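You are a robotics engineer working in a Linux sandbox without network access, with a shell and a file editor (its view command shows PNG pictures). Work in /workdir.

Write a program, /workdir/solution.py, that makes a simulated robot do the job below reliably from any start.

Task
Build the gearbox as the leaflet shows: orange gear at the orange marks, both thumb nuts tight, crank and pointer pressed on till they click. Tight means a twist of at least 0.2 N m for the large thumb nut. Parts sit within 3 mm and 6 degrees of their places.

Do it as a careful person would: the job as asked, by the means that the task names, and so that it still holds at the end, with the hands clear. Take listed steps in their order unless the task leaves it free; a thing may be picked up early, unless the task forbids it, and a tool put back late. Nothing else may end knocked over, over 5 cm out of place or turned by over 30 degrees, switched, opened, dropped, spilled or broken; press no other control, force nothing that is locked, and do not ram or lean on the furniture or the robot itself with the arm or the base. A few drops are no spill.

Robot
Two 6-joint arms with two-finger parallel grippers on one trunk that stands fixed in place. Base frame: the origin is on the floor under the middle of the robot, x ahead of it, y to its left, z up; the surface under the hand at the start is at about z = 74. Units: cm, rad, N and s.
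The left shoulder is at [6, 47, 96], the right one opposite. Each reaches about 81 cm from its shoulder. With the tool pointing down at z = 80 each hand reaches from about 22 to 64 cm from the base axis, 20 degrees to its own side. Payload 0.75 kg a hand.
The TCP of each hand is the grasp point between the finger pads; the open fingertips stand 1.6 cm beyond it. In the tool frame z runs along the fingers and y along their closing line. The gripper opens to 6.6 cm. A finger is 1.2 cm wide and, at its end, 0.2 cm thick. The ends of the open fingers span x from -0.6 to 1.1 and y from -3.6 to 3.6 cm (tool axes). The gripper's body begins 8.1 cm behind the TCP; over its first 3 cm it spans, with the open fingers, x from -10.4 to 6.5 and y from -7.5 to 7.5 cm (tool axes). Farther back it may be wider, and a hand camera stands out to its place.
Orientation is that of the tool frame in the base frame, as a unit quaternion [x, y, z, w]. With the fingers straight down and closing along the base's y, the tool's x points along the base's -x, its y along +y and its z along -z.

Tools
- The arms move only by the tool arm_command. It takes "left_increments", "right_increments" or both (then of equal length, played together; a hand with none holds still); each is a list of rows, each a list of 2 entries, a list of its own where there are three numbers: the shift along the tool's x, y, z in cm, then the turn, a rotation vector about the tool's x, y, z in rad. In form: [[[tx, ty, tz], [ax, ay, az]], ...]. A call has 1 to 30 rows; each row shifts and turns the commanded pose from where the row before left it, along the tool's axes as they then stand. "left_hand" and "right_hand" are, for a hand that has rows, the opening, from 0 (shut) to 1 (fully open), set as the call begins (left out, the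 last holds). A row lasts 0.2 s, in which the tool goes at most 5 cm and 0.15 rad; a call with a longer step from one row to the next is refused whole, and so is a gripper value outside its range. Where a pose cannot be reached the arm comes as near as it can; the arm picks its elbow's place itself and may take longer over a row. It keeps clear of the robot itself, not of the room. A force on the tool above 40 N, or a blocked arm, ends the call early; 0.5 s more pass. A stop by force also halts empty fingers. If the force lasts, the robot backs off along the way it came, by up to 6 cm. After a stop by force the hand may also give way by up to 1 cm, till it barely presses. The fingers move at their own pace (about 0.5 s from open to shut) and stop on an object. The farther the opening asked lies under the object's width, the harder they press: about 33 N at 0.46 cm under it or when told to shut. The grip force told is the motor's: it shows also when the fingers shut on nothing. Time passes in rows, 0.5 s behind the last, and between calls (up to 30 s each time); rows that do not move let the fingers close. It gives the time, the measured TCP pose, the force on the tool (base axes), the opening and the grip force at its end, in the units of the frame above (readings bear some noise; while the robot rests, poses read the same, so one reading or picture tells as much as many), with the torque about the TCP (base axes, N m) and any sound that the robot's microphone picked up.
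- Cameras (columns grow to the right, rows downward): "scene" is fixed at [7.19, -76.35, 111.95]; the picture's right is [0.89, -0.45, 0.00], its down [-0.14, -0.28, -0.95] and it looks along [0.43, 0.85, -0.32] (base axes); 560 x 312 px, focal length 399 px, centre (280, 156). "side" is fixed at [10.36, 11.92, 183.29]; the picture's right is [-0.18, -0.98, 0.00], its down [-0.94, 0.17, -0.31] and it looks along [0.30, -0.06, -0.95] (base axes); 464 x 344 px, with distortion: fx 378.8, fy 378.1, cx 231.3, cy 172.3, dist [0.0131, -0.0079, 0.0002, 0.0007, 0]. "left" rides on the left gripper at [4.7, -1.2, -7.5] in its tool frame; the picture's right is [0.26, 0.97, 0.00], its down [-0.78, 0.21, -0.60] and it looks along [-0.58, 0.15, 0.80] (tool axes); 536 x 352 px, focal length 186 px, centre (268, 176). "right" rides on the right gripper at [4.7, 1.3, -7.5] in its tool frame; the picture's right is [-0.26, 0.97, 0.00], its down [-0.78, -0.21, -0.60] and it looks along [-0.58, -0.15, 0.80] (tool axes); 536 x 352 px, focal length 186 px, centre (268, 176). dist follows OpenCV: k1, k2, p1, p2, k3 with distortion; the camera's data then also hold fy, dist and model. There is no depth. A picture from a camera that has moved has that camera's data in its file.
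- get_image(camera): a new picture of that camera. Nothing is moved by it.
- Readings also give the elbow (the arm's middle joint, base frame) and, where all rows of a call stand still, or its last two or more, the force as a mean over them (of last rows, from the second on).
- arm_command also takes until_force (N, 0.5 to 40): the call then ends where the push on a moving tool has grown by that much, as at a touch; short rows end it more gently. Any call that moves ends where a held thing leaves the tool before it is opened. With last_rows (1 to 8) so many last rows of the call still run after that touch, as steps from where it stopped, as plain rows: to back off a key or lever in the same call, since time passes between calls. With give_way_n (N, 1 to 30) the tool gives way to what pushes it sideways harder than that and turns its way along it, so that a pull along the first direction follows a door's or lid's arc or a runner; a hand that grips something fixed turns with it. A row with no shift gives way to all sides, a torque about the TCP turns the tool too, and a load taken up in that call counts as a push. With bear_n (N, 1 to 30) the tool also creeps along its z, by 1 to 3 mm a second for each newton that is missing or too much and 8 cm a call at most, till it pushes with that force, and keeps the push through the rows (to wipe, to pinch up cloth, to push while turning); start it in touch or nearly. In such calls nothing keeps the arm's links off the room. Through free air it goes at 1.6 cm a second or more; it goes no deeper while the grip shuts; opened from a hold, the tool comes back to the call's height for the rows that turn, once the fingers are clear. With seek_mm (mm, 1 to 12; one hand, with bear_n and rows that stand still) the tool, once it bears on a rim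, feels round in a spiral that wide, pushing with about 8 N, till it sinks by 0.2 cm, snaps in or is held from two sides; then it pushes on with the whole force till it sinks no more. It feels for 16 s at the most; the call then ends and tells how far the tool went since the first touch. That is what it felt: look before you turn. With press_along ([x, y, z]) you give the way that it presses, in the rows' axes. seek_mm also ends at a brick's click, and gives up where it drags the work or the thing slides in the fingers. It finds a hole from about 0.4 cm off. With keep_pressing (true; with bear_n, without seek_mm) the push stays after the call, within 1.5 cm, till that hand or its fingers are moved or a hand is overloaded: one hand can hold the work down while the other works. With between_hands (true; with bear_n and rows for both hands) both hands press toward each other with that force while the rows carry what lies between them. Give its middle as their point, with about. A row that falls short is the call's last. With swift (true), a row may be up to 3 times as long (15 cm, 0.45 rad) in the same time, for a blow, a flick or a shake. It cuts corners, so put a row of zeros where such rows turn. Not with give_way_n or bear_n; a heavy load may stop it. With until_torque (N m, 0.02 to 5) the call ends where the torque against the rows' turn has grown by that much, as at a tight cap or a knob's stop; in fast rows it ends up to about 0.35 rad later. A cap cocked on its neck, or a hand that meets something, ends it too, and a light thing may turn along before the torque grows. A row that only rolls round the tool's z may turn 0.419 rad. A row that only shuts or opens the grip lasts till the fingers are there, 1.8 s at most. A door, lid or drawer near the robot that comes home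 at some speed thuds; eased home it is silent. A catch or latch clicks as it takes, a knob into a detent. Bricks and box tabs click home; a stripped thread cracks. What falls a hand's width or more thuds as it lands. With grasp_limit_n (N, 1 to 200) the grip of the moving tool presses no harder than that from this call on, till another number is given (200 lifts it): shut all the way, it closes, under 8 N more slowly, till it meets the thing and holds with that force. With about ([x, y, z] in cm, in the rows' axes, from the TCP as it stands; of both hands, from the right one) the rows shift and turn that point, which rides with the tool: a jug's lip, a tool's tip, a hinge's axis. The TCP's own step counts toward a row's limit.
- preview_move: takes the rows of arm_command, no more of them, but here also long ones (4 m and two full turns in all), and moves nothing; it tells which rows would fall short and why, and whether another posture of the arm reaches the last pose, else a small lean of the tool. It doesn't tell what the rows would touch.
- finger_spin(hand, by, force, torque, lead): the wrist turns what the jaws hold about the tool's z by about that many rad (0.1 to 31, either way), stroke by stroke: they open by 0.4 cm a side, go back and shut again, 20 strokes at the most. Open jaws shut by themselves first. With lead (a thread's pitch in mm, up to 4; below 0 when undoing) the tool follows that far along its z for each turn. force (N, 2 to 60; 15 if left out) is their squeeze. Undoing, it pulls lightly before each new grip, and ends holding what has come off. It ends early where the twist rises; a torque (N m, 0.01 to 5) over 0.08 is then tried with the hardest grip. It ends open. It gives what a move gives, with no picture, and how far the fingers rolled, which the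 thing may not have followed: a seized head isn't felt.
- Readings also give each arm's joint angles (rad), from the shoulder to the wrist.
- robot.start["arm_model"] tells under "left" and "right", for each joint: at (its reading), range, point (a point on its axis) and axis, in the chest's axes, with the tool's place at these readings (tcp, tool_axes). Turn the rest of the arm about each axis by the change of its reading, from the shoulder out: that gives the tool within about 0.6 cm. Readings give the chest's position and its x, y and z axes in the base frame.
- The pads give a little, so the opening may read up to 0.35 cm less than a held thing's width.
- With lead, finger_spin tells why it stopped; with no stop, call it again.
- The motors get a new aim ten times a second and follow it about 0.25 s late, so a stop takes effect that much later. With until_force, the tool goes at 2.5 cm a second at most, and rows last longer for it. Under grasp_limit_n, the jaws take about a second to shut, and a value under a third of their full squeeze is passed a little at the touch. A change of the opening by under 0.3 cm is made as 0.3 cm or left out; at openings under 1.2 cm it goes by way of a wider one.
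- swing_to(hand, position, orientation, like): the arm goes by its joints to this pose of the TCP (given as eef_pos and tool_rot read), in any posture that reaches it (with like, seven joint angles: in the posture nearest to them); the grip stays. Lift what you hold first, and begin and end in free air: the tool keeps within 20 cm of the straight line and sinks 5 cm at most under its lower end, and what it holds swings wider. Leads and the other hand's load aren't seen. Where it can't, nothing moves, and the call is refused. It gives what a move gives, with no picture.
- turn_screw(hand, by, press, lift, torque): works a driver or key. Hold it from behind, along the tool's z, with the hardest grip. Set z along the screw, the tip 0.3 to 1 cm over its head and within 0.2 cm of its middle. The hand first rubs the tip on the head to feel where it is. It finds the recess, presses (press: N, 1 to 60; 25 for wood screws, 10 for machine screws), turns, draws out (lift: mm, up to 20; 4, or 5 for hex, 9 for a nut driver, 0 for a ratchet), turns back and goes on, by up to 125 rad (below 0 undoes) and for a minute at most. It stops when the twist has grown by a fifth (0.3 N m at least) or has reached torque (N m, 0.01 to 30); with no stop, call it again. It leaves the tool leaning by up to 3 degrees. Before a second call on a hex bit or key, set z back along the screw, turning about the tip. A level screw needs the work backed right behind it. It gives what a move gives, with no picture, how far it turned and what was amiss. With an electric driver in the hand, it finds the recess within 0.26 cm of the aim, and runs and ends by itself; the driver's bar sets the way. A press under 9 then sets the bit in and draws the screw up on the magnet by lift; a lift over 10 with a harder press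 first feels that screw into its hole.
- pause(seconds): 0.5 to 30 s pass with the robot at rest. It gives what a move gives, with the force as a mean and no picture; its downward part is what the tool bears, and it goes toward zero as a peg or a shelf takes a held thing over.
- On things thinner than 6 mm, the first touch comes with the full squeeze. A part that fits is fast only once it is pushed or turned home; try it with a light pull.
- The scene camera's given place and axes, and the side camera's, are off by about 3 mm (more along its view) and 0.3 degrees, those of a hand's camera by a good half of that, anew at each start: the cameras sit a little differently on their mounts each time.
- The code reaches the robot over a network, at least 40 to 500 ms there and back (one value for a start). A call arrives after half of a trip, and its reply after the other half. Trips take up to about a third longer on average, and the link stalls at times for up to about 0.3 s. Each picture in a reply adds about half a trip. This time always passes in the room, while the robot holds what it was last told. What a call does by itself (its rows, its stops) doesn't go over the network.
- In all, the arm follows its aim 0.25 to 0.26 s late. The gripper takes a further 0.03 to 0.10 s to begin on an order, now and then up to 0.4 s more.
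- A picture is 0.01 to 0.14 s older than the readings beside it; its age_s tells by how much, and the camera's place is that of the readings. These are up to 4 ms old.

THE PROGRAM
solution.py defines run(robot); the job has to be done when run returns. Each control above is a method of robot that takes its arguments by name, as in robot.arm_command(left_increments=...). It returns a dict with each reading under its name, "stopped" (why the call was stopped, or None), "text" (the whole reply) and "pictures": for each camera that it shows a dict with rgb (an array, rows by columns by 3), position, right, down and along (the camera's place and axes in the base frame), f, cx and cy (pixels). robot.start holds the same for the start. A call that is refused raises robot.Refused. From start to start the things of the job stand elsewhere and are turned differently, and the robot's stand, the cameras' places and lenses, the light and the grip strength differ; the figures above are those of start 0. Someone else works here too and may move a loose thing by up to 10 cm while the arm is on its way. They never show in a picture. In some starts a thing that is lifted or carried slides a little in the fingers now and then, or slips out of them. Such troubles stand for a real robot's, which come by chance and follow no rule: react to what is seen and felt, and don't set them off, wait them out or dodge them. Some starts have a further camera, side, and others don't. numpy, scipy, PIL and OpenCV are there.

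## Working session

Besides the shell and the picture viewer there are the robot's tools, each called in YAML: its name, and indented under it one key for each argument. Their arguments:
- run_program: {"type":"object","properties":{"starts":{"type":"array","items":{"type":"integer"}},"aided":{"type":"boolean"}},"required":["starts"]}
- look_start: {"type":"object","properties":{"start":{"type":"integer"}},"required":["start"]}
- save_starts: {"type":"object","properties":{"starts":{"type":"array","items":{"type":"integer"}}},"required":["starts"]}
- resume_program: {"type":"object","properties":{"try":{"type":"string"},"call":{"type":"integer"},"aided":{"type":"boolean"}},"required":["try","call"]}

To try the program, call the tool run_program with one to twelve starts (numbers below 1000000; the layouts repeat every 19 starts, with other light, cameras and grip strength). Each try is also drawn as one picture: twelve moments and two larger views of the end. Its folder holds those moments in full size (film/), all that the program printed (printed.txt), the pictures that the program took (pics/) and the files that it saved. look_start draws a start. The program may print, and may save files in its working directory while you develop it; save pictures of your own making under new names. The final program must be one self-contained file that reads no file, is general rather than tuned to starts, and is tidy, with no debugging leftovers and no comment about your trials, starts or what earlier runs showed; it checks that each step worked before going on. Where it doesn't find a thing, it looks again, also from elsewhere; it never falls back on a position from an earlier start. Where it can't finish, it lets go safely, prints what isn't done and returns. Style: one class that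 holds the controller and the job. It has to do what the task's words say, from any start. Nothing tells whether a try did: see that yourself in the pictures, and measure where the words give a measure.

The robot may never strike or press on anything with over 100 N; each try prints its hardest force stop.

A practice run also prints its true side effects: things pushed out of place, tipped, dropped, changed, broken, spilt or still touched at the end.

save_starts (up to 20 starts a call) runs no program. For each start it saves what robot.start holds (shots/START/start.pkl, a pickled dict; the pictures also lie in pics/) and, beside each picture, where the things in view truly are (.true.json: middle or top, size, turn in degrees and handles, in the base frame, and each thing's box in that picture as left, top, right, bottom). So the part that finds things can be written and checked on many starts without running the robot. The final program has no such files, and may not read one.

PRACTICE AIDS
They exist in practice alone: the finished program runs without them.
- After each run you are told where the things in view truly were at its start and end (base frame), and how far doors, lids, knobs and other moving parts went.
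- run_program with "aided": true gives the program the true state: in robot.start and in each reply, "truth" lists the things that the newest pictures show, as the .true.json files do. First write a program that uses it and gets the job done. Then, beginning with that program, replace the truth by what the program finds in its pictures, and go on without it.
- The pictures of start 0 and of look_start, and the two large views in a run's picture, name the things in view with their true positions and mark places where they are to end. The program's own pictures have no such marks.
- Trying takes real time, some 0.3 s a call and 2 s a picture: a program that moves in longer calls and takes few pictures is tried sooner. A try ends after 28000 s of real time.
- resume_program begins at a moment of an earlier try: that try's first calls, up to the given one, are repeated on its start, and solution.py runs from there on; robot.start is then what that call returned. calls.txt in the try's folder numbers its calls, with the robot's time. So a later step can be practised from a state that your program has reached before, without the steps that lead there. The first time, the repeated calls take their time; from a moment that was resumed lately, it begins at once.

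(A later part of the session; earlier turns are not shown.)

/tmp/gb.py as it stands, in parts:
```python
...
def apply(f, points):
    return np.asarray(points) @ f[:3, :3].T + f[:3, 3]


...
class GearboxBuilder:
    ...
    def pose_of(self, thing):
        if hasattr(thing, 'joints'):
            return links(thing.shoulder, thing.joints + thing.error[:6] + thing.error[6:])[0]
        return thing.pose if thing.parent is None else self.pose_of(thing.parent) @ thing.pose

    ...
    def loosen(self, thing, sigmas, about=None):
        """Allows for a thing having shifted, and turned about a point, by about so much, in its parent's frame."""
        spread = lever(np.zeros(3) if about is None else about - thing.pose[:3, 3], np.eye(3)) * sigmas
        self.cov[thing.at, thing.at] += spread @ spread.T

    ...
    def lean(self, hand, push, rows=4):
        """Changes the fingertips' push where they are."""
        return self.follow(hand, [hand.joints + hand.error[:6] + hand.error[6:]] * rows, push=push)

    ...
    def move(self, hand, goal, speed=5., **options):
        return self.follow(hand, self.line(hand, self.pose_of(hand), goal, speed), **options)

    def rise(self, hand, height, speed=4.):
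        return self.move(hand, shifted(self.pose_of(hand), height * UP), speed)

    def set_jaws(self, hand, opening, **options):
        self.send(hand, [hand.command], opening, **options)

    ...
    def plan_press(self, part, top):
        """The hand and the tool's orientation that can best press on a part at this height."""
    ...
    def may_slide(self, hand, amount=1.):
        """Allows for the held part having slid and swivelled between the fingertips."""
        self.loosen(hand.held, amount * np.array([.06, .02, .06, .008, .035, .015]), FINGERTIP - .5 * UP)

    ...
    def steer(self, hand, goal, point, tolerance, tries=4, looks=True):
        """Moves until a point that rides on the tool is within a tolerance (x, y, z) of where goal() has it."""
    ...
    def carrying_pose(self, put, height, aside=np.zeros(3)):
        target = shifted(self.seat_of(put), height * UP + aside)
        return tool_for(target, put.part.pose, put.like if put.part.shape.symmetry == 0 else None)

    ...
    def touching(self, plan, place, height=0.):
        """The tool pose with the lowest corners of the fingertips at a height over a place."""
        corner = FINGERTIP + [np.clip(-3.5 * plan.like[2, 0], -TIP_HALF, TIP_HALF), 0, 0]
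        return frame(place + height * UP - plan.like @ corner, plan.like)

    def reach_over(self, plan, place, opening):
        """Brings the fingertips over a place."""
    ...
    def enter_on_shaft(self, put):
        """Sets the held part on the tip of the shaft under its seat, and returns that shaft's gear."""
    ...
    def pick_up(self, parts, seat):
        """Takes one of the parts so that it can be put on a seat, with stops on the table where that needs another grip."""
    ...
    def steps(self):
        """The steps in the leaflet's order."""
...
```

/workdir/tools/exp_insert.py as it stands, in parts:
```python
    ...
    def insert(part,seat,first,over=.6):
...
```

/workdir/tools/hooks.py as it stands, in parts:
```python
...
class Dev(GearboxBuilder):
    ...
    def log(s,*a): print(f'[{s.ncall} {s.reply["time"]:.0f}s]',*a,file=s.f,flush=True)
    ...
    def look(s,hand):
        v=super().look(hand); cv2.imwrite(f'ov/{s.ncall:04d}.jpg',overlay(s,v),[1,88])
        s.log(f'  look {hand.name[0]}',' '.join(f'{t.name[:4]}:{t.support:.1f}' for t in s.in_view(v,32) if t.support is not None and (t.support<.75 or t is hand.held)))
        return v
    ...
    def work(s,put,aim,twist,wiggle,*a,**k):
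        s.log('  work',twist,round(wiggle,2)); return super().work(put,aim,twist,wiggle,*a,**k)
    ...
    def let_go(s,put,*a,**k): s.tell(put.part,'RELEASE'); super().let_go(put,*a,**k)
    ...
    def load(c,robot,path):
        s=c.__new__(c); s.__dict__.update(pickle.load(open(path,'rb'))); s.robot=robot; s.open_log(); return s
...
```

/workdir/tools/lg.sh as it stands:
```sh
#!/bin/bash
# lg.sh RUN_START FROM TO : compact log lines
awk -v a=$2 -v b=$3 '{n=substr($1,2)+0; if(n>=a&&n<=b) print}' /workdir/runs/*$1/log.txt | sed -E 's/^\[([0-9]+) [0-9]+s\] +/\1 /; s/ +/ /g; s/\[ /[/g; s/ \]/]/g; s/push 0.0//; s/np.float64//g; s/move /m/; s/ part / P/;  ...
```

View /workdir/view/a.png

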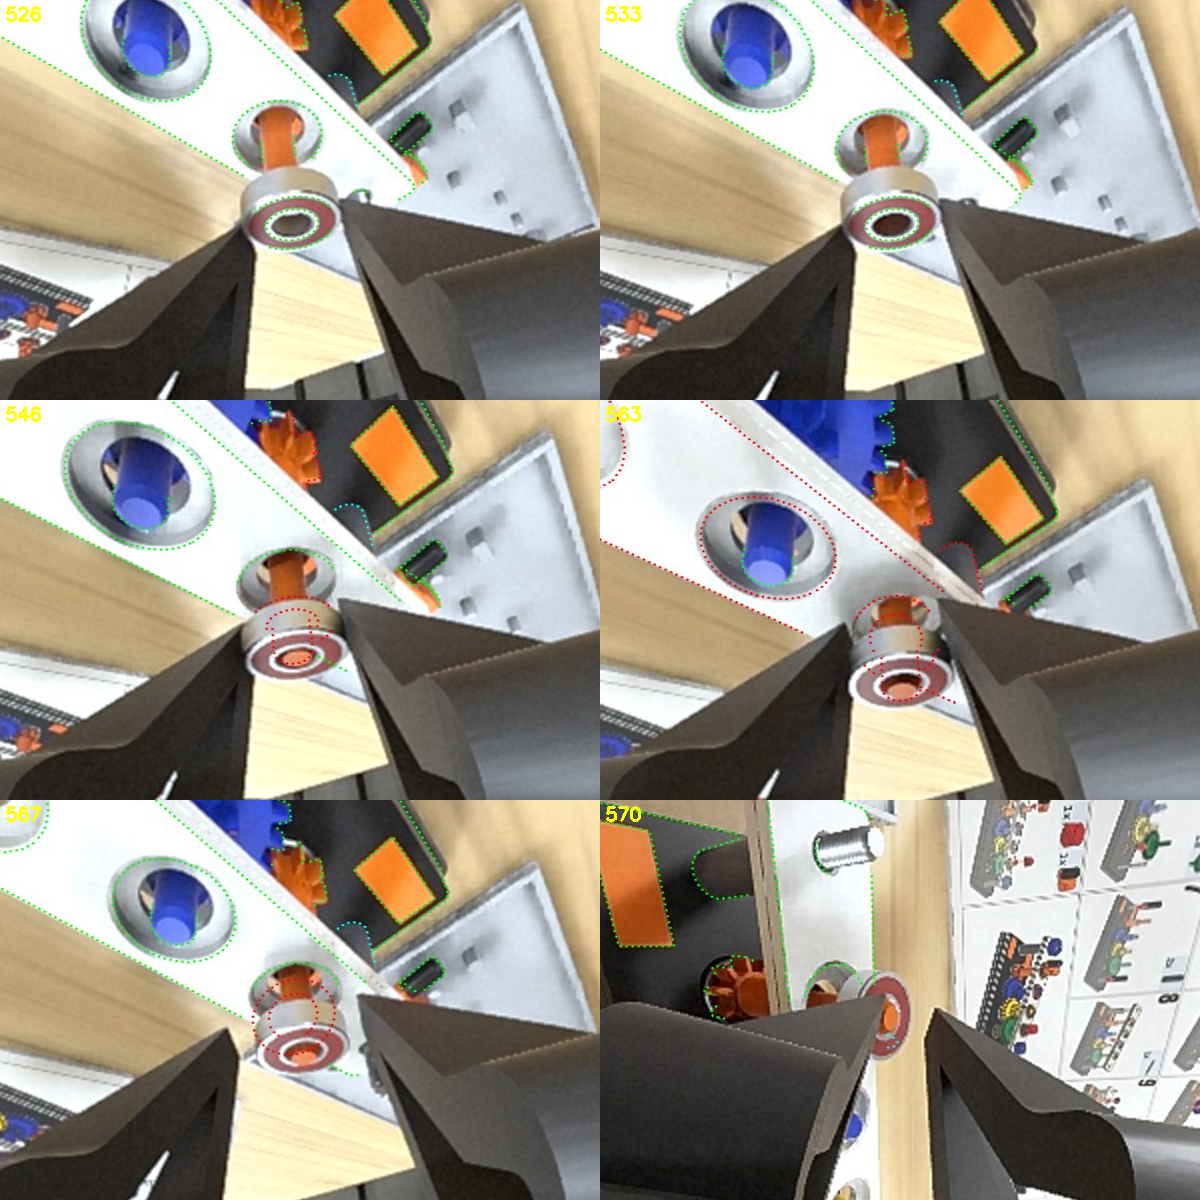

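```bash
cd /workdir; grep -h -E "=== STEP 1[1-5]|DONE 1[1-4]" runs/029_start76/log.txt runs/029_start82/log.txt runs/029_start79/log.txt runs/029_start84/log.txt | cut -c1-60; tools/lg.sh 029_start82 0 2000 130 | awk '/=== STEP 11/,/=== STEP 15/' | grep -E "push|STEP|TAKE|REFIT|RELEASE|BEFORE|TAMP|DONE|bear:0" | sed -E 's/push ([0-9]+\.[0-9])[0-9]+/push \1/' | cut -c1-140
```

```text
[575 955s] === STEP 11 bearing
[669 1082s] DONE 11 in 94 calls sup 1.0 bearing in base [-6.
[669 1082s] === STEP 12 bearing
[750 1212s] DONE 12 in 81 calls sup 1.0 bearing in base [-2.
[750 1212s] === STEP 13 bearing
[822 1319s] DONE 13 in 72 calls sup 1.0 bearing in base [ 2.
[822 1319s] === STEP 14 bearing
[964 1501s] DONE 14 in 142 calls sup 1.0 bearing in base [5.
[964 1501s] === STEP 15 thumb nut
[793 1486s] === STEP 11 bearing
[875 1609s] DONE 11 in 82 calls sup 1.0 bearing in base [-6.
[875 1609s] === STEP 12 bearing
[970 1775s] DONE 12 in 95 calls sup 1.0 bearing in base [-1.
[970 1775s] === STEP 13 bearing
[1111 2024s] DONE 13 in 141 calls sup 1.0 bearing in base [ 
[1111 2024s] === STEP 14 bearing
[1228 2229s] DONE 14 in 117 calls sup 1.0 bearing in base [ 
[1228 2229s] === STEP 15 thumb nut
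[720 1373s] === STEP 11 bearing
[814 1523s] DONE 11 in 94 calls sup 0.9 bearing in base [-6.
[814 1523s] === STEP 12 bearing
[908 1686s] DONE 12 in 94 calls sup 1.0 bearing in base [-2.
[908 1686s] === STEP 13 bearing
[950 1764s] DONE 13 in 42 calls sup 1.0 bearing in base [ 1.
[950 1764s] === STEP 14 bearing
[1015 1865s] DONE 14 in 65 calls sup 1.0 bearing in base [5.
[1015 1865s] === STEP 15 thumb nut
[536 969s] === STEP 11 bearing
[853 1521s] DONE 11 in 317 calls sup 0.0 bearing in base [-5
[853 1521s] === STEP 12 bearing
793 === STEP 11 bearing
793 TAKE bearing left cost 1.16 grip 22.0 final True at [32.2 -4 74.2] tilt 2
812 look l thum:0.7 bear:0.9
827 ml n=3 e[-1.5 3 1.1] F [-1 3 6] push 4.0 P[-6.29 -0.2 9.93] [0 0.01]
828 ml n=3 e[-0.8 2 2] F [-2 2 6] push 4.6 P[-6.06 -0.02 9.83] [0 0.01]
829 ml n=3 e[-1.4 0 2.6] F [-1 1 9] push 5.7 P[-5.78 -0.07 9.8] [-0.01 0.01]
830 ml n=3 e[-4 2.6 0.8] F [-1 0 11] push 9.2 P[-6.13 -0.37 9.6] [-0.01 0.03]
831 ml n=4 e[-1.4 0.5 1.9] F [-2 2 13] push 9.9 P[-5.88 0.07 9.5] [-0.01 0.01]
832 ml n=3 e[-1 -0.1 2] F [1 -1 13] push 11.0 P[-5.89 0.09 9.41] [-0.01 0.01]
833 ml n=3 e[-2 -0.5 1.2] F [1 -1 12] push 12.2 P[-5.89 -0.07 9.24] [-0.01 0.01]
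834 ml n=3 e[-2.5 0.9 -1.3] F [1 -1 15] push 13.0 P[-6.11 -0.09 8.82] [-0 0.01]
835 ml n=3 e[-1.8 0.7 0.3] F [-2 2 13] push 12.3 P[-6.03 0.02 8.57] [-0 0.01]
836 ml n=2 e[-1.5 0.7 0.3] F [1 -1 13] push 12.5 P[-6.03 0.04 8.48] [0 0.01]
837 look l oran:0.5 slee:0.3 bear:0.7
838 ml n=2 e[-0.3 0.3 2.3] F [-1 2 9] push 9.5 P[-6.01 -0.05 8.44] [-0 0.02]
839 ml n=9 e[-3.4 0.5 -0.2] F [1 -1 7] push 9.5 P[-5.96 -0.41 8.4] [-0.01 0.03]
840 ml n=4 e[-1.6 -0.3 2.3] F [-2 1 11] push 10.7 P[-5.96 0.02 8.34] [-0 0.02]
841 ml n=9 e[-3.2 1.2 -0.8] F [2 -2 8] push 10.7 P[-6.03 -0.2 8.25] [-0.02 0.04]
842 ml n=4 e[-2.4 0.4 1] F [-1 1 12] push 11.6 P[-6.01 -0.03 8.06] [-0 0.03]
843 ml n=3 e[-2 0.2 0.5] F [-0 0 13] push 12.2 P[-6 0.02 7.82] [-0 0.02]
844 ml n=3 e[-1.8 0.3 1.4] F [-1 0 14] push 12.6 P[-6 0.03 7.8] [-0 0.02]
845 ml n=9 e[-2.5 1.4 -1.3] F [2 -1 10] push 12.6 P[-6.05 -0.08 7.66] [-0.02 0.04]
846 look l slee:0.4 bear:0.9
846 RELEASE bearing in base [-6.02 -0.04 7.67] axis [-0.03 -0] | est [51.42 22.39 82.07] | true ([51.8, 22.1, 82.2], 2, [81.7, 82.
850 BEFORE SEAT bearing in base [-6.01 -0.04 7.75] axis [-0.041 -0.004] | est [51.43 22.38 82.15] | true ([51.9, 22.1, 82.2], 2, [
853 TAMP [12.0, 22.0] 0.1 tilt 8
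856 ml n=3 e[-1.6 0.3 0.6] F [-2 1 4] push 2.0 tip [-6.05 -0.25 8.69]
857 ml n=4 e[-2.9 0.4 -1.9] F [4 -1 10] push 12.0 tip [-6.03 -0.57 8.53]
858 ml n=9 e[-3.6 0.3 0.5] F [0 0 12] push 12.0 tip [-6.02 -0.48 8.56]
859 ml n=4 e[-0.8 1.5 -0.9] F [8 -0 20] push 22.0 tip [-6.07 -0.58 8.52]
860 ml n=9 e[-4.3 0.9 -0.1] F [4 -2 16] push 22.0 tip [-6.05 -0.56 8.49]
862 TAMP [12.0, 22.0] 0.1 tilt 8
867 ml n=3 e[-1.1 -0 0.9] F [-2 1 4] push 2.0 tip [-6.18 0.72 8.68]
868 ml n=4 e[-1.1 1.1 -0.8] F [4 -0 10] push 12.0 tip [-6.22 0.59 8.64]
869 ml n=9 e[-2.2 0.3 -0.1] F [3 -1 9] push 12.0 tip [-6.18 0.6 8.61]
870 ml n=4 e[-0.5 1.9 -1.2] F [11 -3 22] push 22.0 tip [-6.25 0.53 8.55]
871 ml n=9 e[-2.9 1.1 0.5] F [8 -4 15] push 22.0 tip [-6.25 0.54 8.57]
875 DONE 11 in 82 calls sup 1.0 bearing in base [-6 -0.06 7.68] axis [-0.055 -0.039] | est [51.35 22.33 82.07] | true ([51.8, 22.1
875 === STEP 12 bearing
875 TAKE bearing right cost 2.77 grip 0.0 final False at [48.8 -13.2 75.2] tilt 1
894 RELEASE bearing in base [14.17 -19.42 0.01] axis [0.001 -0.003] | est [32.03 2.1 74.44] | true ([32.3, 1.8, 74.4], 0, [74.0, 7
897 TAKE bearing left cost 0.27 grip 0.0 final True at [32.1 2.1 74.4] tilt 1
900 look l gree:0.6 bear:0.2
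909 look l bear:0.2 bear:1.0
923 ml n=3 e[-0.8 -0.1 2.9] F [-2 1 5] push 4.0 P[-1.98 -0.08 8.56] [-0.01 0]
924 ml n=9 e[-2.1 0.7 -0.2] F [-0 0 -1] push 4.0 P[-2.06 -0.22 8.5] [-0.01 0.01]
925 ml n=3 e[-2.3 0.2 1.4] F [-4 3 6] push 5.6 P[-1.98 -0.13 8.35] [-0.01 0.01]
926 ml n=3 e[-1.8 -0.1 2.8] F [-5 2 8] push 6.6 P[-1.95 -0.02 8.35] [-0.01 0.01]
927 ml n=9 e[-2.2 0.3 0.2] F [-0 -0 2] push 6.6 P[-1.99 -0.06 8.34] [-0.01 0.01]
928 ml n=3 e[-1.6 -0.7 2] F [-2 3 9] push 10.1 P[-1.89 0.04 8.26] [-0.01 0.01]
929 ml n=9 e[-2.2 0.1 0.3] F [-1 0 6] push 10.1 P[-1.97 -0.03 8.26] [-0.01 0.01]
930 ml n=3 e[-0.9 -1.1 2.3] F [-1 0 11] push 11.6 P[-1.86 0.13 8.2] [-0.02 0]
931 ml n=9 e[-2.6 -0.1 0.5] F [0 1 7] push 11.6 P[-1.96 -0.05 8.22] [-0.01 0.01]
932 ml n=3 e[-1.8 -1.2 1] F [-2 0 15] push 15.1 P[-1.87 0.05 8.05] [-0.02 0.01]
933 ml n=3 e[-2 -1.3 1.5] F [0 -0 16] push 15.9 P[-1.93 0.01 7.91] [-0.01 0.01]
934 ml n=3 e[-1.6 -1.4 1.8] F [1 0 20] push 17.0 P[-1.95 0.04 7.84] [-0.01 0.01]
935 ml n=9 e[-2.2 -1.3 0.3] F [2 -2 13] push 17.0 P[-1.96 -0.02 7.86] [-0.02 0.01]
936 ml n=3 e[-2.1 -1.5 1.7] F [-0 0 19] push 18.5 P[-1.95 0 7.84] [-0.02 0.01]
937 ml n=9 e[-2.3 -1.4 0.4] F [2 -4 13] push 18.5 P[-1.97 -0.03 7.86] [-0.02 0.01]
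938 ml n=3 e[-2.3 -1.7 1.5] F [-1 1 24] push 22.0 P[-1.96 -0.01 7.81] [-0.02 0.01]
939 ml n=9 e[-2.4 -1.4 0.4] F [4 -4 16] push 22.0 P[-1.98 -0.02 7.85] [-0.02 0.02]
940 ml n=3 e[-1.8 -1.8 1.5] F [-1 0 25] push 22.0 P[-1.95 0.04 7.82] [-0.02 0.02]
941 ml n=9 e[-3.1 -1.3 0.7] F [5 -5 14] push 22.0 P[-2 -0.07 7.86] [-0.02 0.01]
942 RELEASE bearing in base [-2 -0.11 7.91] axis [-0.021 0.012] | est [51.23 18.28 82.31] | true ([51.8, 18.1, 82.2], 1, [81.8, 82
946 BEFORE SEAT bearing in base [-1.97 -0.07 7.91] axis [-0.029 0.021] | est [51.25 18.25 82.3] | true ([51.8, 18.1, 82.2], 1, [81
948 TAMP [12.0, 22.0] 0.1 tilt 2
951 ml n=3 e[-0.2 -0.9 -0.1] F [0 0 3] push 2.0 tip [-1.81 -0.66 8.69]
952 ml n=4 e[-0.7 -0.3 -0.5] F [4 -1 12] push 12.0 tip [-1.76 -0.73 8.65]
953 ml n=9 e[-1.1 -0.7 0.4] F [-0 -1 8] push 12.0 tip [-1.8 -0.76 8.66]
954 ml n=4 e[0 0.4 -2.1] F [5 -2 21] push 22.0 tip [-1.82 -0.75 8.46]
955 ml n=9 e[-0.8 -0.4 0.2] F [6 -3 16] push 22.0 tip [-1.84 -0.73 8.45]
957 TAMP [12.0, 22.0] 0.1 tilt 2
962 ml n=3 e[-0.4 -0.7 0.6] F [0 0 2] push 2.0 tip [-1.98 0.28 8.52]
963 ml n=4 e[0.2 0 -0.5] F [4 -2 12] push 12.0 tip [-1.97 0.3 8.48]
964 ml n=9 e[-0.6 -0.3 0.4] F [1 -1 7] push 12.0 tip [-2.01 0.26 8.49]
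965 ml n=4 e[0.1 -0.3 -0.7] F [6 -3 25] push 22.0 tip [-1.96 0.28 8.43]
966 ml n=9 e[-0.7 -0.3 0.6] F [7 -5 15] push 22.0 tip [-2.01 0.26 8.45]
970 DONE 12 in 95 calls sup 1.0 bearing in base [-1.98 -0.09 7.56] axis [-0.053 0.021] | est [51.22 18.26 81.96] | true ([51.8, 18
970 === STEP 13 bearing
970 TAKE bearing right cost 3.27 grip 8.0 final False at [55.1 -18.1 75.3] tilt 1
989 RELEASE bearing in base [14.12 -19.21 0.05] axis [0.006 -0.003] | est [32.05 2.17 74.49] | true ([32.4, 1.9, 74.4], 0, [74.0, 
992 TAKE bearing left cost 0.64 grip 8.0 final True at [32 2.1 74.3] tilt 1
995 look l gree:0.6 thum:0.3 bear:0.3
1008 look l bear:0.7 bear:0.9
1017 ml n=3 e[-2.6 -0.5 2.1] F [-3 4 6] push 4.0 P[2.09 -0.28 8.53] [-0.01 0.01]
1018 ml n=9 e[-2.3 0.5 0.2] F [1 -1 0] push 4.0 P[1.97 -0.25 8.52] [-0 0.01]
1019 ml n=3 e[-1.4 0 2.5] F [-4 3 7] push 5.3 P[2.04 -0.03 8.48] [-0.01 0.01]
1020 ml n=9 e[-2.1 0.4 0.2] F [1 -2 2] push 5.3 P[1.99 -0.11 8.47] [-0 0.01]
1021 ml n=3 e[-1.4 -0.8 2.2] F [-4 3 8] push 6.7 P[2.13 0.02 8.4] [-0.01 0.01]
1022 ml n=9 e[-1.8 0.5 0.3] F [1 -0 4] push 6.7 P[2.01 -0.03 8.42] [-0.01 0.02]
1023 ml n=3 e[-1.8 -0.4 1.5] F [1 0 10] push 8.1 P[2.09 -0 8.28] [-0.01 0.01]
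1024 ml n=3 e[-1.8 -0.8 2.9] F [-4 4 10] push 9.1 P[2.09 -0 8.28] [-0.01 0.01]
1025 ml n=9 e[-2.4 0.3 0.3] F [2 -1 7] push 9.1 P[1.97 -0.08 8.28] [-0.01 0.01]
1026 ml n=3 e[-4.6 -3.9 1.9] F [1 2 12] push 12.6 P[2.48 -0.26 8.22] [-0.03 0.02]
1027 ml n=9 e[-3.7 0.8 -0.5] F [4 -3 12] push 12.6 P[1.96 -0.17 8.15] [-0.01 0.02]
1028 ml n=3 e[-3.8 0.7 2.2] F [-3 4 13] push 13.6 P[2 -0.17 8.1] [-0.01 0.02]
1029 ml n=9 e[-3.2 -0.1 -0.4] F [2 -2 12] push 13.6 P[2.07 -0.12 8.06] [-0.01 0.02]
1030 ml n=3 e[-3.2 -0.9 2.2] F [-0 1 18] push 14.8 P[2.12 -0.1 8.01] [-0.02 0.02]
1031 ml n=9 e[-3.4 -0.4 0.1] F [2 -3 12] push 14.8 P[2.07 -0.13 8] [-0.01 0.02]
1032 ml n=3 e[-3.3 -1.3 2.8] F [-1 1 17] push 16.3 P[2.13 -0.11 8.01] [-0.02 0.02]
1033 ml n=9 e[-3.8 -0.7 -0.1] F [4 -3 13] push 16.3 P[2.06 -0.17 8] [-0.01 0.02]
1034 ml n=3 e[-3.4 -0.9 -0.2] F [3 2 24] push 19.8 P[2.16 -0.16 7.76] [-0.04 0.04]
1035 ml n=5 e[-3.2 -1.9 0.4] F [-2 2 21] push 20.2 P[2.1 -0.11 7.74] [-0.02 0.03]
1036 ml n=9 e[-3.8 -1.5 0.1] F [5 -4 16] push 20.2 P[2.05 -0.17 7.74] [-0.02 0.02]
1037 ml n=3 e[-3.6 -2.1 0.2] F [2 -2 27] push 22.0 P[2.09 -0.14 7.71] [-0.02 0.02]
1038 ml n=9 e[-3.8 -1.6 0.3] F [5 -4 16] push 22.0 P[2.04 -0.17 7.73] [-0.02 0.02]
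1039 ml n=3 e[-3.4 -2.1 0.1] F [-4 5 23] push 22.0 P[2.07 -0.13 7.7] [-0.02 0.03]
1040 ml n=9 e[-4.3 -1.8 0.5] F [7 -5 15] push 22.0 P[2.05 -0.2 7.74] [-0.03 0.02]
1041 RELEASE bearing in base [2.02 -0.12 7.87] axis [-0.031 0.014] | est [51.35 14.28 82.27] | true ([51.7, 14.1, 82.3], 3, [81.8,
1045 BEFORE SEAT bearing in base [2.04 -0.11 7.93] axis [-0.03 0.02] | est [51.37 14.24 82.33] | true ([51.8, 14.1, 82.3], 3, [81.
1047 TAMP [12.0, 22.0] 0.1 tilt 7
1050 ml n=3 e[-0.8 -1 1.3] F [1 -2 7] push 2.0 tip [2.13 -0.27 8.89]
1051 ml n=4 e[-0.3 1.1 -0.8] F [5 -2 11] push 12.0 tip [2.09 -0.32 8.85]
1052 ml n=9 e[-1.7 0.7 -0.3] F [3 -3 8] push 12.0 tip [1.98 -0.39 8.79]
1053 ml n=4 e[-0 0.3 -1.6] F [11 -5 22] push 22.0 tip [2.03 -0.42 8.68]
1054 ml n=9 e[-2 0.8 -0.1] F [6 -5 15] push 22.0 tip [1.99 -0.42 8.65]
1056 TAMP [12.0, 22.0] 0.1 tilt 7
1059 ml n=3 e[-0.3 -1 -0] F [1 -0 7] push 2.0 tip [2.07 0.68 8.8]
1060 ml n=4 e[-0.6 0.9 -0.8] F [5 -1 11] push 12.0 tip [2.04 0.59 8.75]
1061 ml n=9 e[-0.9 -0 0.2] F [2 -3 9] push 12.0 tip [2.01 0.59 8.75]
1062 ml n=4 e[0.1 1.5 -1.3] F [11 -6 20] push 22.0 tip [1.96 0.57 8.68]
1063 ml n=9 e[-0.5 0.9 -0.9] F [8 -6 14] push 22.0 tip [1.94 0.63 8.57]
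1069 TAMP [12.0, 22.0] 0.14 tilt 9
1072 ml n=3 e[-1.2 0.9 -0.2] F [-2 2 3] push 2.0 tip [1.89 -0.29 8.64]
1073 ml n=4 e[-0.3 0.6 -0.9] F [5 -2 10] push 12.0 tip [1.89 -0.34 8.58]
1074 ml n=9 e[-1.7 1.1 0.1] F [2 -4 10] push 12.0 tip [1.89 -0.36 8.57]
1075 ml n=4 e[0.4 0.8 -0.8] F [11 -4 22] push 22.0 tip [1.89 -0.34 8.53]
1076 ml n=9 e[-1.8 1.4 0.3] F [5 -4 16] push 22.0 tip [1.88 -0.36 8.54]
1078 TAMP [12.0, 22.0] 0.14 tilt 9
1081 ml n=3 e[-0.5 0.4 -0.4] F [1 1 3] push 2.0 tip [1.9 0.74 8.61]
1082 ml n=4 e[-0.3 0.8 -0.2] F [3 -1 10] push 12.0 tip [1.88 0.69 8.62]
1083 ml n=9 e[-1.2 1.4 0.2] F [2 -2 10] push 12.0 tip [1.83 0.66 8.62]
1084 ml n=4 e[0.1 1.5 -1] F [8 -2 23] push 22.0 tip [1.77 0.64 8.57]
1085 ml n=9 e[-1.4 2.4 0.2] F [7 -5 16] push 22.0 tip [1.75 0.63 8.57]
1091 TAMP [12.0, 22.0] 0.18 tilt 9
1094 ml n=3 e[-1 -0 -0.2] F [-2 2 2] push 2.0 tip [1.94 0.7 8.64]
1095 ml n=4 e[0.2 0.7 -0.5] F [7 -3 11] push 12.0 tip [1.92 0.71 8.62]
1096 ml n=9 e[-0.8 0.3 0.2] F [3 -4 10] push 12.0 tip [1.91 0.72 8.6]
1097 ml n=4 e[0 1.3 -0.7] F [11 -5 21] push 22.0 tip [1.87 0.69 8.59]
1098 ml n=9 e[-1.3 1.2 0.4] F [8 -7 14] push 22.0 tip [1.85 0.66 8.6]
1100 TAMP [12.0, 22.0] 0.18 tilt 9
1103 ml n=3 e[-1 -0.9 0] F [1 -2 3] push 2.0 tip [2.06 -0.27 8.6]
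1104 ml n=4 e[0.1 0.5 -0.4] F [8 -3 10] push 12.0 tip [2.06 -0.27 8.58]
1105 ml n=9 e[-1.9 0.2 0.3] F [2 -3 11] push 12.0 tip [1.96 -0.38 8.58]
1106 ml n=4 e[0 0.8 -0.7] F [11 -5 21] push 22.0 tip [1.96 -0.4 8.55]
1107 ml n=9 e[-2.1 0.5 0.3] F [6 -5 16] push 22.0 tip [1.96 -0.4 8.56]
1111 DONE 13 in 141 calls sup 1.0 bearing in base [2.02 -0.16 7.74] axis [-0.06 -0.024] | est [51.29 14.31 82.14] | true ([51.7, 1
1111 === STEP 14 bearing
1111 TAKE bearing right cost 3.84 grip 0.0 final False at [48.8 -18.2 75.2] tilt 1
1129 RELEASE bearing in base [20.09 -19.54 0.01] axis [0.002 -0.004] | est [32.02 -3.92 74.45] | true ([32.4, -4.1, 74.4], 0, [74.
1132 TAKE bearing left cost 1.33 grip 15.0 final True at [32.1 -3.9 74.4] tilt 1
1145 look l bear:0.9
1156 ml n=3 e[-2.5 -0.6 2.6] F [-3 3 6] push 4.0 P[6.12 -0.27 10.09] [-0.02 0]
1157 ml n=3 e[-5.6 -0.8 0.7] F [-2 3 8] push 7.5 P[6.1 -0.5 9.9] [-0.02 0.02]
1158 ml n=4 e[-4 -0.2 2.5] F [-3 3 9] push 8.0 P[5.96 -0.19 9.87] [-0.01 0.01]
1159 ml n=3 e[-7.3 -2.8 0.9] F [-2 3 11] push 11.5 P[6.33 -0.6 9.73] [-0.04 0.04]
1160 ml n=5 e[-5.6 -3.6 1.2] F [0 -1 14] push 12.4 P[6.2 -0.37 9.59] [-0.03 0.02]
1161 ml n=4 e[-4.5 -3.6 2.2] F [-2 2 14] push 13.2 P[6.19 -0.24 9.54] [-0.02 0.01]
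1162 ml n=4 e[-4.1 -3.8 0.8] F [0 -0 15] push 14.4 P[6.23 -0.21 9.36] [-0.03 0.02]
1163 ml n=4 e[-5.1 -3.4 -1.5] F [3 -3 16] push 15.0 P[6.19 -0.31 8.95] [-0.03 0.02]
1164 ml n=4 e[-3.9 -4.1 0.7] F [-0 1 14] push 14.5 P[6.25 -0.19 8.76] [-0.03 0.02]
1165 ml n=4 e[-5.4 -3.2 -1.1] F [2 -2 15] push 15.0 P[6.16 -0.34 8.39] [-0.03 0.02]
1167 ml n=3 e[-1.5 -0.7 2.5] F [1 -1 10] push 12.0 P[6.12 -0.18 8.4] [-0.04 0.04]
1168 ml n=9 e[-3.5 0.5 0] F [-1 0 10] push 12.0 P[6 -0.4 8.39] [-0.04 0.04]
1169 ml n=4 e[-4.1 -1.5 0.9] F [-3 5 16] push 15.5 P[6.32 -0.32 8.26] [-0.08 0.07]
1170 ml n=5 e[-6.5 -3.1 -0.3] F [-0 0 18] push 16.4 P[6.23 -0.47 7.97] [-0.05 0.05]
1171 ml n=4 e[-4 -2.4 0.7] F [1 -3 17] push 16.5 P[6.08 -0.2 7.78] [-0.05 0.05]
1172 ml n=3 e[-3.7 -2.6 0.7] F [-3 3 18] push 17.0 P[6.1 -0.16 7.76] [-0.05 0.05]
1173 ml n=9 e[-4.2 -2.2 0.2] F [5 -5 13] push 17.0 P[6.06 -0.2 7.76] [-0.05 0.04]
1174 ml n=3 e[-3.7 -1.5 0.1] F [4 2 18] push 20.5 P[6.11 -0.25 7.76] [-0.08 0.08]
1175 ml n=9 e[-4.3 -1.9 0.3] F [8 -5 14] push 20.5 P[6.03 -0.23 7.76] [-0.06 0.05]
1176 ml n=4 e[-4 -2 0.3] F [2 0 21] push 22.0 P[6.05 -0.23 7.74] [-0.05 0.06]
1177 ml n=9 e[-4.4 -1.9 0.2] F [7 -7 16] push 22.0 P[6.03 -0.24 7.75] [-0.06 0.05]
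1178 ml n=4 e[-4.1 -2 0.2] F [0 0 20] push 22.0 P[6.05 -0.23 7.73] [-0.05 0.06]
1179 ml n=9 e[-4.4 -1.9 0.2] F [8 -7 15] push 22.0 P[6.04 -0.24 7.74] [-0.06 0.05]
1180 RELEASE bearing in base [6.06 -0.12 7.89] axis [-0.059 0.031] | est [51.45 10.26 82.29] | true ([51.7, 10.1, 82.3], 4, [81.8,
1184 BEFORE SEAT bearing in base [6.06 -0.16 7.98] axis [-0.067 0.015] | est [51.41 10.28 82.38] | true ([51.7, 10.1, 82.3], 4, [8
1186 look l base:0.4 cran:0.7 bear:0.7
1186 TAMP [12.0, 22.0] 0.1 tilt 13
1189 ml n=3 e[-1.9 -0.5 0.5] F [-2 2 4] push 2.0 tip [6.07 -0.37 8.94]
1190 ml n=4 e[-1.3 1.5 -1.5] F [7 -4 12] push 12.0 tip [6.02 -0.56 8.84]
1191 ml n=9 e[-3.9 0.3 -0.5] F [-0 0 8] push 12.0 tip [6.02 -0.61 8.78]
1192 ml n=4 e[0.4 1.9 -1.4] F [14 -4 21] push 22.0 tip [6.02 -0.65 8.74]
1193 ml n=9 e[-4.4 0.9 -0.2] F [5 -4 16] push 22.0 tip [6 -0.67 8.72]
1195 TAMP [12.0, 22.0] 0.1 tilt 13
1197 look l bear:0.7
1198 ml n=3 e[-1.2 -1.5 0.6] F [-0 -0 7] push 2.0 tip [5.89 0.61 8.89]
1199 ml n=4 e[-0.6 1.8 -1] F [9 -3 12] push 12.0 tip [5.82 0.49 8.85]
1200 ml n=9 e[-3 -0.1 -0.2] F [1 -2 11] push 12.0 tip [5.77 0.4 8.81]
1201 ml n=4 e[0.5 2.9 -1.7] F [14 -5 22] push 22.0 tip [5.69 0.35 8.76]
1202 ml n=9 e[-3.2 0.8 -1.2] F [6 -4 17] push 22.0 tip [5.71 0.35 8.63]
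1208 TAMP [12.0, 22.0] 0.14 tilt 13
1211 ml n=3 e[-1.9 -0.5 -0.6] F [-2 1 3] push 2.0 tip [6.05 -0.39 8.67]
1212 ml n=4 e[-0.1 1.1 -1.5] F [11 -6 10] push 12.0 tip [6.06 -0.46 8.58]
1213 ml n=9 e[-2.7 -0 0.1] F [1 1 8] push 12.0 tip [6.03 -0.5 8.58]
1214 ml n=4 e[0.2 1.5 -2] F [14 -6 24] push 22.0 tip [6.11 -0.57 8.5]
1215 ml n=9 e[-2.8 1.1 -0.8] F [8 -2 18] push 22.0 tip [6.13 -0.58 8.51]
1217 TAMP [12.0, 22.0] 0.14 tilt 13
1220 ml n=3 e[-0.4 -0.5 -0.1] F [2 -1 8] push 2.0 tip [5.6 0.64 8.66]
1221 ml n=4 e[0.1 1.5 -1] F [8 -3 12] push 12.0 tip [5.58 0.59 8.63]
1222 ml n=9 e[-1.3 1.5 -0.5] F [5 -2 11] push 12.0 tip [5.55 0.47 8.61]
1223 ml n=4 e[0.2 3 -1.5] F [8 0 21] push 22.0 tip [5.44 0.4 8.58]
1224 ml n=9 e[-1.3 3 -0.8] F [11 -2 16] push 22.0 tip [5.52 0.43 8.59]
1228 DONE 14 in 117 calls sup 1.0 bearing in base [6.04 -0.15 7.71] axis [-0.054 -0.016] | est [51.31 10.31 82.11] | true ([51.7, 
1228 === STEP 15 thumb nut
```

```bash
cd /workdir; cat src/f_plan.py
```

```text
    # ------------------------------------------------------------ planning

    def obstacles(self, without=None):
        found = [apply(self.pose_of(part), part.shape.cloud) for part in self.parts
                 if part.pose is not None and part is not without and not any(part is hand.held for hand in self.hands)]
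        if self.leaflet is not None:
            sheet = np.mgrid[-LEAFLET[0] / 2 - 1:LEAFLET[0] / 2 + 1.1:2, 0:LEAFLET[1] + 1.5:2, 1:2].reshape(3, -1).T
            found.append(apply(self.leaflet, sheet))
        return np.vstack(found)

    def posture_cost(self, hand, poses):
        """How awkward tool poses, and those just above them, are for an arm; infinite out of reach."""
        cost = 3 * np.arccos(np.clip(-poses[..., 2, 2], -1, 1)) ** 2
        for lift in (0, 2.5):
            q, distance = joints_for(hand.shoulder - lift * UP, poses)
            _, lean, _, roll, pitch, twist = np.moveaxis(q, -1, 0)
            fine = (24 < distance) & (distance < STRETCH) & (.32 < pitch) & (pitch < 2.05) & (np.abs(roll) < 2.5)
            fine &= (np.abs(twist) < 2.85) & (lean < 1.15)
            cost = cost + np.where(fine, .06 * np.maximum(distance - 56, 0) ** 2 + .06 * twist ** 2 + .15 * roll ** 2
                                   + 3 * np.maximum(.65 - pitch, 0) ** 2, np.inf)
        x, y, z = np.moveaxis(poses[..., :3, :3] @ HAND_CORNERS.T + poses[..., :3, 3:], -2, 0)
        clear = (z > TABLE + .5) & (np.hypot(x, np.maximum(np.abs(y) - TRUNK[0], 0)) > TRUNK[1])
        return np.where(clear.all(-1), cost, np.inf)

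    def contact_cost(self, pose, opening, points, graze):
        """How near the hand comes to the table and to the points; infinite if it touches, or its fingertips more than graze them."""
        points = apply(inverse(pose), points[np.linalg.norm(points - pose[:3, 3], axis=1) < 24])
        fingers = finger(-1, opening) + finger(1, opening)
        cost = 0.
        for part in fingers + HAND_BODY:
            fine = part is fingers[0] or part is fingers[3]
            gap = apply(pose, part.points)[:, 2].min() - TABLE + .3 * fine
            if len(points):
                gap = min(gap, depth_in(part, points).min())
            gap = gap * 4 + .3 if fine else gap
            if gap < .5 - 4 * graze * fine:
                return np.inf
            cost += max(0, 2 - gap) ** 2
        return cost

    def best_pose(self, costs, poses, opening, points, graze=0.):
        """The whole cost and the number of the best of the tool poses, whose postures cost so much."""
        best = np.inf, None
        for number in np.argsort(costs):
            if costs[number] >= best[0]:
                break
            cost = costs[number] + self.contact_cost(poses[number], opening, points, graze)
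            if cost < best[0]:
                best = cost, number
        return best

    def alike(self, part, pose):
        """The poses in which a part lies just as in this one."""
        count = part.shape.symmetry or 24
        return np.array([spun(pose, 2 * np.pi * k / count) for k in range(count)])

    def resting(self, kind, rot, spot, level=TABLE):
        return frame(np.r_[spot[:2] - (rot @ kind.centre)[:2], level - (kind.points @ rot[2]).min()], rot)

    def free_places(self, part, rots):
        """Poses with these orientations in which the part would rest on the bare table, clear of all else."""
        others = self.obstacles(part)[:, :2]
        found = []
        for spot in np.mgrid[22:64:5, -40:50:6].reshape(2, -1).T:
            if self.on_table(self.wood, ring(2, spot, 8)).min() < .3:
                continue
            near = others[np.linalg.norm(others - spot, axis=1) < part.shape.radius + 3]
            for rot in rots:
                pose = self.resting(part.shape, rot, spot)
                own = apply(pose, part.shape.cloud[::5])[:, :2]
                if self.on_table(self.wood, own).min() > .3 and np.linalg.norm(own[:, None] - near, axis=2).min(initial=9) > 2.5:
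                    found.append(pose)
        return found

    def stopovers(self, part):
        """Places where the part could be set down to be gripped anew, each as the poses that lie alike."""
        rots = [about_z(heading) @ rest for rest in part.shape.stable
                for heading in ROUND[::36 if rest[2, 2] > .99 and not part.shape.symmetry else 3]]
        return [self.alike(part, pose) for pose in self.free_places(part, rots)]

    def plan(self, part, targets):
        """The first grip on the cheapest way to one of the targets, straight or by way of the table."""
        options = [(hand, grip) for hand in self.hands for grip in part.shape.grips]
        places = [self.alike(part, self.pose_of(part)), np.array(targets)]
        points = self.obstacles(part)
        postures, exact, cost = {}, {}, np.zeros((len(options), 0))
        for more in (False, True):
            places += self.stopovers(part) if more else []
            for place in range(cost.shape[1], len(places)):
                for hand in self.hands:
                    mine = [k for k, option in enumerate(options) if option[0] is hand]
                    tools = places[place][None] @ np.array([options[k][1].frame for k in mine])[:, None]
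                    postures.update({(k, place): row for k, row in zip(mine, self.posture_cost(hand, tools))})
                cost = np.c_[cost, [postures[k, place].min() + options[k][1].cost / 2 for k in range(len(options))]]
            while True:
                total, way = cheapest_way(cost)
                unsure = [edge for edge in way if edge not in exact]
                if not unsure:
                    break
                for k, place in unsure:
                    grip = options[k][1]
                    value, exact[k, place] = self.best_pose(postures[k, place], places[place] @ grip.frame, grip.width + .9, points)
                    cost[k, place] = value + grip.cost / 2
            if total < REGRIP + .5:
                break
        if not way:
            return None
        (k, _), (_, place) = way[:2]
        hand, grip = options[k]
        return Record(cost=total, hand=hand, grip=grip, take=places[0][exact[k, 0]] @ grip.frame, final=place == 1, targets=places[place])

    def plan_tumble(self, part):
        """The easiest of the grips that turn a part over."""
        points, plans = self.obstacles(part), []
        for hand in self.hands:
            for grip in part.shape.tumbles:
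                take = self.pose_of(part) @ grip.frame
                cost = self.best_pose(self.posture_cost(hand, take[None]), [take], grip.width + .9, points)[0] + grip.cost
                if np.isfinite(cost) and abs(take[2, 1]) < .3:
                    plans.append(Record(cost=cost, hand=hand, grip=grip, take=take, final=False))
        return min(plans, key=lambda plan: plan.cost, default=None)

    def plan_put(self, hand, targets):
        """The cost of the best of the targets for the held part, as it is held, and that target."""
        tools = targets @ inverse(hand.held.pose)
        cost, number = self.best_pose(self.posture_cost(hand, tools), tools, hand.opening + .9, self.obstacles(), graze=.3)
        return cost, None if number is None else targets[number]

    def around(self, seat, holds, without=None):
        """For each hand and grip, the tool poses all round a seat's axis, going clockwise, and what each costs."""
        points = self.obstacles(without)
        for hand in self.hands:
            for grip in holds:
                poses = np.array([spun(seat, -angle) @ grip.frame for angle in ROUND])
                costs = self.posture_cost(hand, poses)
                for k in np.flatnonzero(np.isfinite(costs)):
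                    costs[k] += self.contact_cost(shifted(poses[k], .4 * UP), grip.width + 1., points, .3)
                yield hand, grip, poses, costs

    def plan_strokes(self, nut, seat):
        """The hand, the grip and the first angle of the longest easy turn about a seat, and the length of that turn."""
        best = -np.inf, None
        for hand, grip, _, costs in self.around(self.pose_of(self.base) @ seat, nut.shape.grips, nut):
            for first in range(len(ROUND)):
                run = np.roll(costs, -first)[:21]
                values = 4 * np.log(ROUND[2:21]) - np.maximum.accumulate(run)[2:]
                if values.max() > best[0]:
                    best = values.max(), Record(hand=hand, grip=grip, first=ROUND[first], sweep=ROUND[2 + values.argmax()])
        if best[1] is None:
            raise Unfinished(f'no hand can turn the {nut.name}')
        return best[1]

    def plan_press(self, part, top):
        """The hand and the tool's orientation that can best press on a part at this height."""
        best = np.inf, None
        for hand, _, poses, costs in self.around(self.pose_of(part), grips([(0, 0, top)], .6)):
            costs = costs + .25 * np.abs(joints_for(hand.shoulder, poses)[0] - hand.joints).sum(1)
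            if costs.min() < best[0]:
                best = costs.min(), Record(hand=hand, like=poses[costs.argmin(), :3, :3])
        if best[1] is None:
            raise Unfinished(f'no hand can press on the {part.name}')
        return best[1]
```

```bash
cd /workdir; cp solution.py tools/dev_full.py; cat > solution.py <<'EOF'
import sys; sys.path.insert(0,'/workdir/tools')
from hooks import *
def run(robot):
    b=Dev.load(robot,'/workdir/runs/029_start81/s11.pkl')
    for h in b.hands: h.synced=False
    st=b.steps()[11]; b.clicked=False
    put=b.pick_up(st.parts,st.seat); h=put.hand
    gear=b.enter_on_shaft(put)
    def tell(tag): b.look(h); b.tell(put.part,tag); b.tell(gear,tag)
    tell('X entered')
    for f in (3,5,7,9):
        aim=b.carrying_pose(put,0); b.lean(h,-f*UP); b.work(put,aim,.25,0,f,2); b.may_slide(h); tell(f'X twist {f}')
    b.let_go(put,[.05,.05,.08,.04,.04,0]); b.rise(h,1.2); tell('X released')
    plan=b.plan_press(put.part,.8); h=plan.hand; b.log('X press hand',h.name,np.degrees(np.arccos(-plan.like[2,2])))
    top=lambda: apply(b.pose_of(put.part),[0,0,.8])
    b.reach_over(plan,top(),1.4); b.steer(h,lambda: b.touching(plan,top(),.35),FINGERTIP,[.1,.1,.3],3)
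    b.move(h,b.touching(plan,top()),2.,push=-2*UP)
    z0=b.pose_of(h)[2,3]
    for f in range(4,34,2):
        b.lean(h,-f*UP,2)
        if z0-b.pose_of(h)[2,3]>1.2: break
    b.lean(h,NO_PUSH); b.rise(h,1.); b.loosen(put.part,[.05,.05,.5,.03,.03,0]); b.set_jaws(h,3.6); tell('X tamped')
EOF
```

```text
(no output)
```

resume_program:
  try: "029_start81"
  call: 505
  aided: true

```text
start 81: the program ran to its end; ended at 1064 s after 88 calls; force stops 0; side effects: none; picture: runs/030_start81/film.png
truly, at the start (base frame, cm): gearbox base middle [46.2, 1.4, 79.0], turned -91.0 degrees; orange gear shaft middle [56.0, 33.6, 79.0], turned 0.0 degrees; blue gear shaft middle [35.6, 18.0, 77.8], turned 173.0 degrees; yellow gear shaft middle [36.1, 9.5, 77.8], turned 166.0 degrees; green gear shaft middle [36.1, 37.8, 78.6], turned -24.0 degrees; red-sealed bearing middle [50.6, -18.6, 75.3], turned -93.0 degrees; red-sealed bearing middle [50.3, -23.5, 75.3], turned -93.0 degrees; red-sealed bearing middle [50.0, -28.5, 75.3], turned -93.0 degrees; red-sealed bearing middle [49.7, -33.5, 75.3], turned -93.0 degrees; red-sealed bearing middle [44.4, -18.2, 75.3], turned -93.0 degrees; red-sealed bearing middle [44.1, -23.2, 75.3], turned -93.0 degrees; red-sealed bearing middle [43.8, -28.2, 75.3], turned -93.0 degrees; red-sealed bearing middle [43.5, -33.2, 75.3], turned -93.0 degrees; bearing bridge middle [56.3, -28.9, 75.8], turned -93.0 degrees; pillar sleeve middle [64.0, 31.5, 76.5], turned -28.0 degrees; pillar sleeve middle [34.8, -6.4, 76.5], turned 58.0 degrees
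truly, at the end (base frame, cm): gearbox base middle [45.9, 1.2, 79.0], turned -90.0 degrees; orange gear shaft middle [45.9, 7.2, 79.7], turned -5.0 degrees; blue gear shaft middle [45.9, 3.2, 78.9], turned 168.0 degrees; yellow gear shaft middle [45.7, -0.8, 78.9], turned 151.0 degrees; green gear shaft middle [45.7, -4.8, 79.7], turned 13.0 degrees; red-sealed bearing middle [45.9, 3.2, 76.0], turned -130.0 degrees; red-sealed bearing middle [45.8, -4.7, 76.0], turned 168.0 degrees; red-sealed bearing middle [50.0, -28.6, 75.3], turned -94.0 degrees; red-sealed bearing middle [49.7, -33.6, 75.3], turned -94.0 degrees; red-sealed bearing middle [45.9, 7.2, 76.0], turned -130.0 degrees; red-sealed bearing middle [45.8, -0.8, 76.0], turned -100.0 degrees; red-sealed bearing middle [45.9, 7.2, 82.8], turned -127.0 degrees; red-sealed bearing middle [43.5, -33.2, 75.3], turned -94.0 degrees; bearing bridge middle [45.8, 1.3, 81.6], turned -90.0 degrees; pillar sleeve middle [45.8, -9.0, 78.6], turned -59.0 degrees; pillar sleeve middle [45.9, 11.5, 78.6], turned 67.0 degrees
```

```bash
cd /workdir; cat > tools/lx.sh <<'EOF'
#!/bin/bash
# lx.sh RUN FROM TO PATTERN [width]
/workdir/tools/lg.sh $1 $2 $3 400 | grep -E "$4" | sed -E 's/push ([0-9]+\.[0-9])[0-9]+/p\1/; s/push /p/; s/ n=[0-9]+//; s/ in base//; s/\| est \[[^]]*\] //; s/true \(//' | cut -c1-${5:-130}
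EOF
chmod +x tools/lx.sh; tools/lx.sh 030_start81 520 2000 "push|X "
```

```text
530 mr e[0.8 -2.3 -4.6] F [-4 -4 1] p2.0 P[-5.55 0.03 10.46] [-0.02 0]
548 mr e[0.3 -1.6 -2.2] F [-1 -2 2] p2.0 P[-5.65 -0.03 10.16] [-0.01 0]
551 X entered bearing [-5.75 -0.05 10.18] axis [-0.007 -0.002] | [45.9, 7.0, 84.4], 0, [84.0, 84.9])
551 X entered orange gear [-6.02 -0.02 1.04] axis [0.02 -0.004] | [45.9, 7.1, 79.7], 1, [75.0, 84.4])
552 mr e[-0.7 -1.7 -0.6] F [-2 -1 6] p3.0 P[-5.53 -0.11 10.13] [-0.02 -0]
553 mr e[-1.4 -3.2 -0.7] F [-1 -1 0] p3.0 P[-5.62 -0.14 10.03] [-0.02 0.01]
554 X twist 3 bearing [-5.62 -0.11 10.01] axis [-0.014 0.004] | [45.9, 6.9, 84.3], 1, [83.9, 84.7])
554 X twist 3 orange gear [-6.02 -0.02 1.04] axis [0.02 -0.004] | [45.9, 7.1, 79.7], 2, [75.0, 84.4])
555 mr e[0.5 -2.1 -0.7] F [2 2 7] p5.0 P[-5.36 -0.04 9.95] [-0.03 0]
556 mr e[-1.4 -2.6 -0.5] F [-1 -1 2] p5.0 P[-5.67 -0.12 9.88] [-0.02 0]
557 X twist 5 bearing [-5.68 -0.13 9.91] axis [-0.003 -0.008] | [45.9, 6.9, 84.2], 1, [83.8, 84.6])
557 X twist 5 orange gear [-6.02 -0.02 1.04] axis [0.02 -0.004] | [45.9, 7.1, 79.7], 2, [75.0, 84.4])
558 mr e[-1.3 -2.7 -0.6] F [-0 1 8] p7.0 P[-5.33 -0.24 9.87] [-0.03 -0]
559 mr e[-1.2 -2.6 -1] F [1 2 5] p7.0 P[-5.67 -0.11 9.75] [-0.02 0]
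560 X twist 7 bearing [-5.68 -0.08 9.77] axis [0.031 -0.027] | [45.9, 6.9, 84.1], 3, [83.6, 84.5])
560 X twist 7 orange gear [-6.02 -0.02 1.04] axis [0.02 -0.004] | [45.9, 7.1, 79.7], 2, [75.0, 84.4])
561 mr e[-1.3 -2.7 -0.5] F [3 4 10] p9.0 P[-5.33 -0.17 9.75] [0.01 -0.03]
562 mr e[-1.8 -4.1 -1.3] F [-1 -2 8] p9.0 P[-5.5 -0.17 9.6] [-0.03 0.01]
563 X twist 9 bearing [-5.5 -0.17 9.68] axis [0.044 -0.03] | [45.8, 6.8, 84.0], 5, [83.4, 84.5])
563 X twist 9 orange gear [-6.02 -0.02 1.04] axis [0.02 -0.004] | [45.8, 7.0, 79.7], 3, [74.9, 84.4])
567 X released bearing [-5.62 -0.19 9.96] axis [-0.006 -0.017] | [45.9, 7.1, 83.9], 2, [83.5, 84.4])
567 X released orange gear [-6.01 -0.02 1.04] axis [0.02 -0.004] | [45.9, 7.1, 79.7], 1, [75.0, 84.3])
567 X press hand left 8.916415140865466
574 ml e[0.2 -0.4 0.5] F [1 -0 3] p2.0 tip [-5.45 0.31 10.6]
575 ml e[-0.2 -0.2 -0.3] F [3 -3 8] p4.0 tip [-5.43 0.29 10.57]
576 ml e[-0.2 0.5 -0.4] F [3 -1 10] p6.0 tip [-5.48 0.26 10.53]
577 ml e[-0.8 0.8 -0.1] F [1 0 10] p8.0 tip [-5.55 0.17 10.53]
578 ml e[-0.9 0.3 -0.3] F [3 -2 12] p10.0 tip [-5.57 0.07 10.5]
579 ml e[-1.5 0.5 -0.4] F [0 1 13] p12.0 tip [-5.61 -0.09 10.47]
580 ml e[-1.8 0.9 -0.2] F [-1 3 15] p14.0 tip [-5.69 -0.3 10.45]
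581 ml e[-0.6 1.6 0] F [0 0 16] p16.0 tip [-5.84 -0.38 10.46]
582 ml e[0 0.9 -0.2] F [5 -4 18] p18.0 tip [-5.93 -0.38 10.44]
583 ml e[0.1 0.6 0.1] F [5 -4 22] p20.0 tip [-5.98 -0.37 10.46]
584 ml e[0.1 0.5 -0.2] F [7 -5 24] p22.0 tip [-6.03 -0.37 10.44]
585 ml e[-0.1 0.9 -0.3] F [2 -2 23] p24.0 tip [-6.12 -0.38 10.41]
586 ml e[0.5 0.9 -1.4] F [7 -5 26] p26.0 tip [-6.21 -0.32 10.27]
587 ml e[0.2 0.4 -2.4] F [5 -5 25] p28.0 tip [-6.25 -0.3 10.04]
588 ml e[0.2 0.1 -0.8] F [7 -7 28] p30.0 tip [-6.25 -0.28 9.96]
589 ml e[-0.3 0.8 -5.9] F [10 -9 26] p32.0 tip [-6.34 -0.31 9.37]
593 X tamped bearing [-5.95 -0.03 8.39] axis [-0.02 -0.013] | [45.9, 7.2, 82.8], 4, [82.3, 83.3])
593 X tamped orange gear [-6 -0.03 1.04] axis [0.011 -0.001] | [45.9, 7.2, 79.7], 0, [75.0, 84.3])
```

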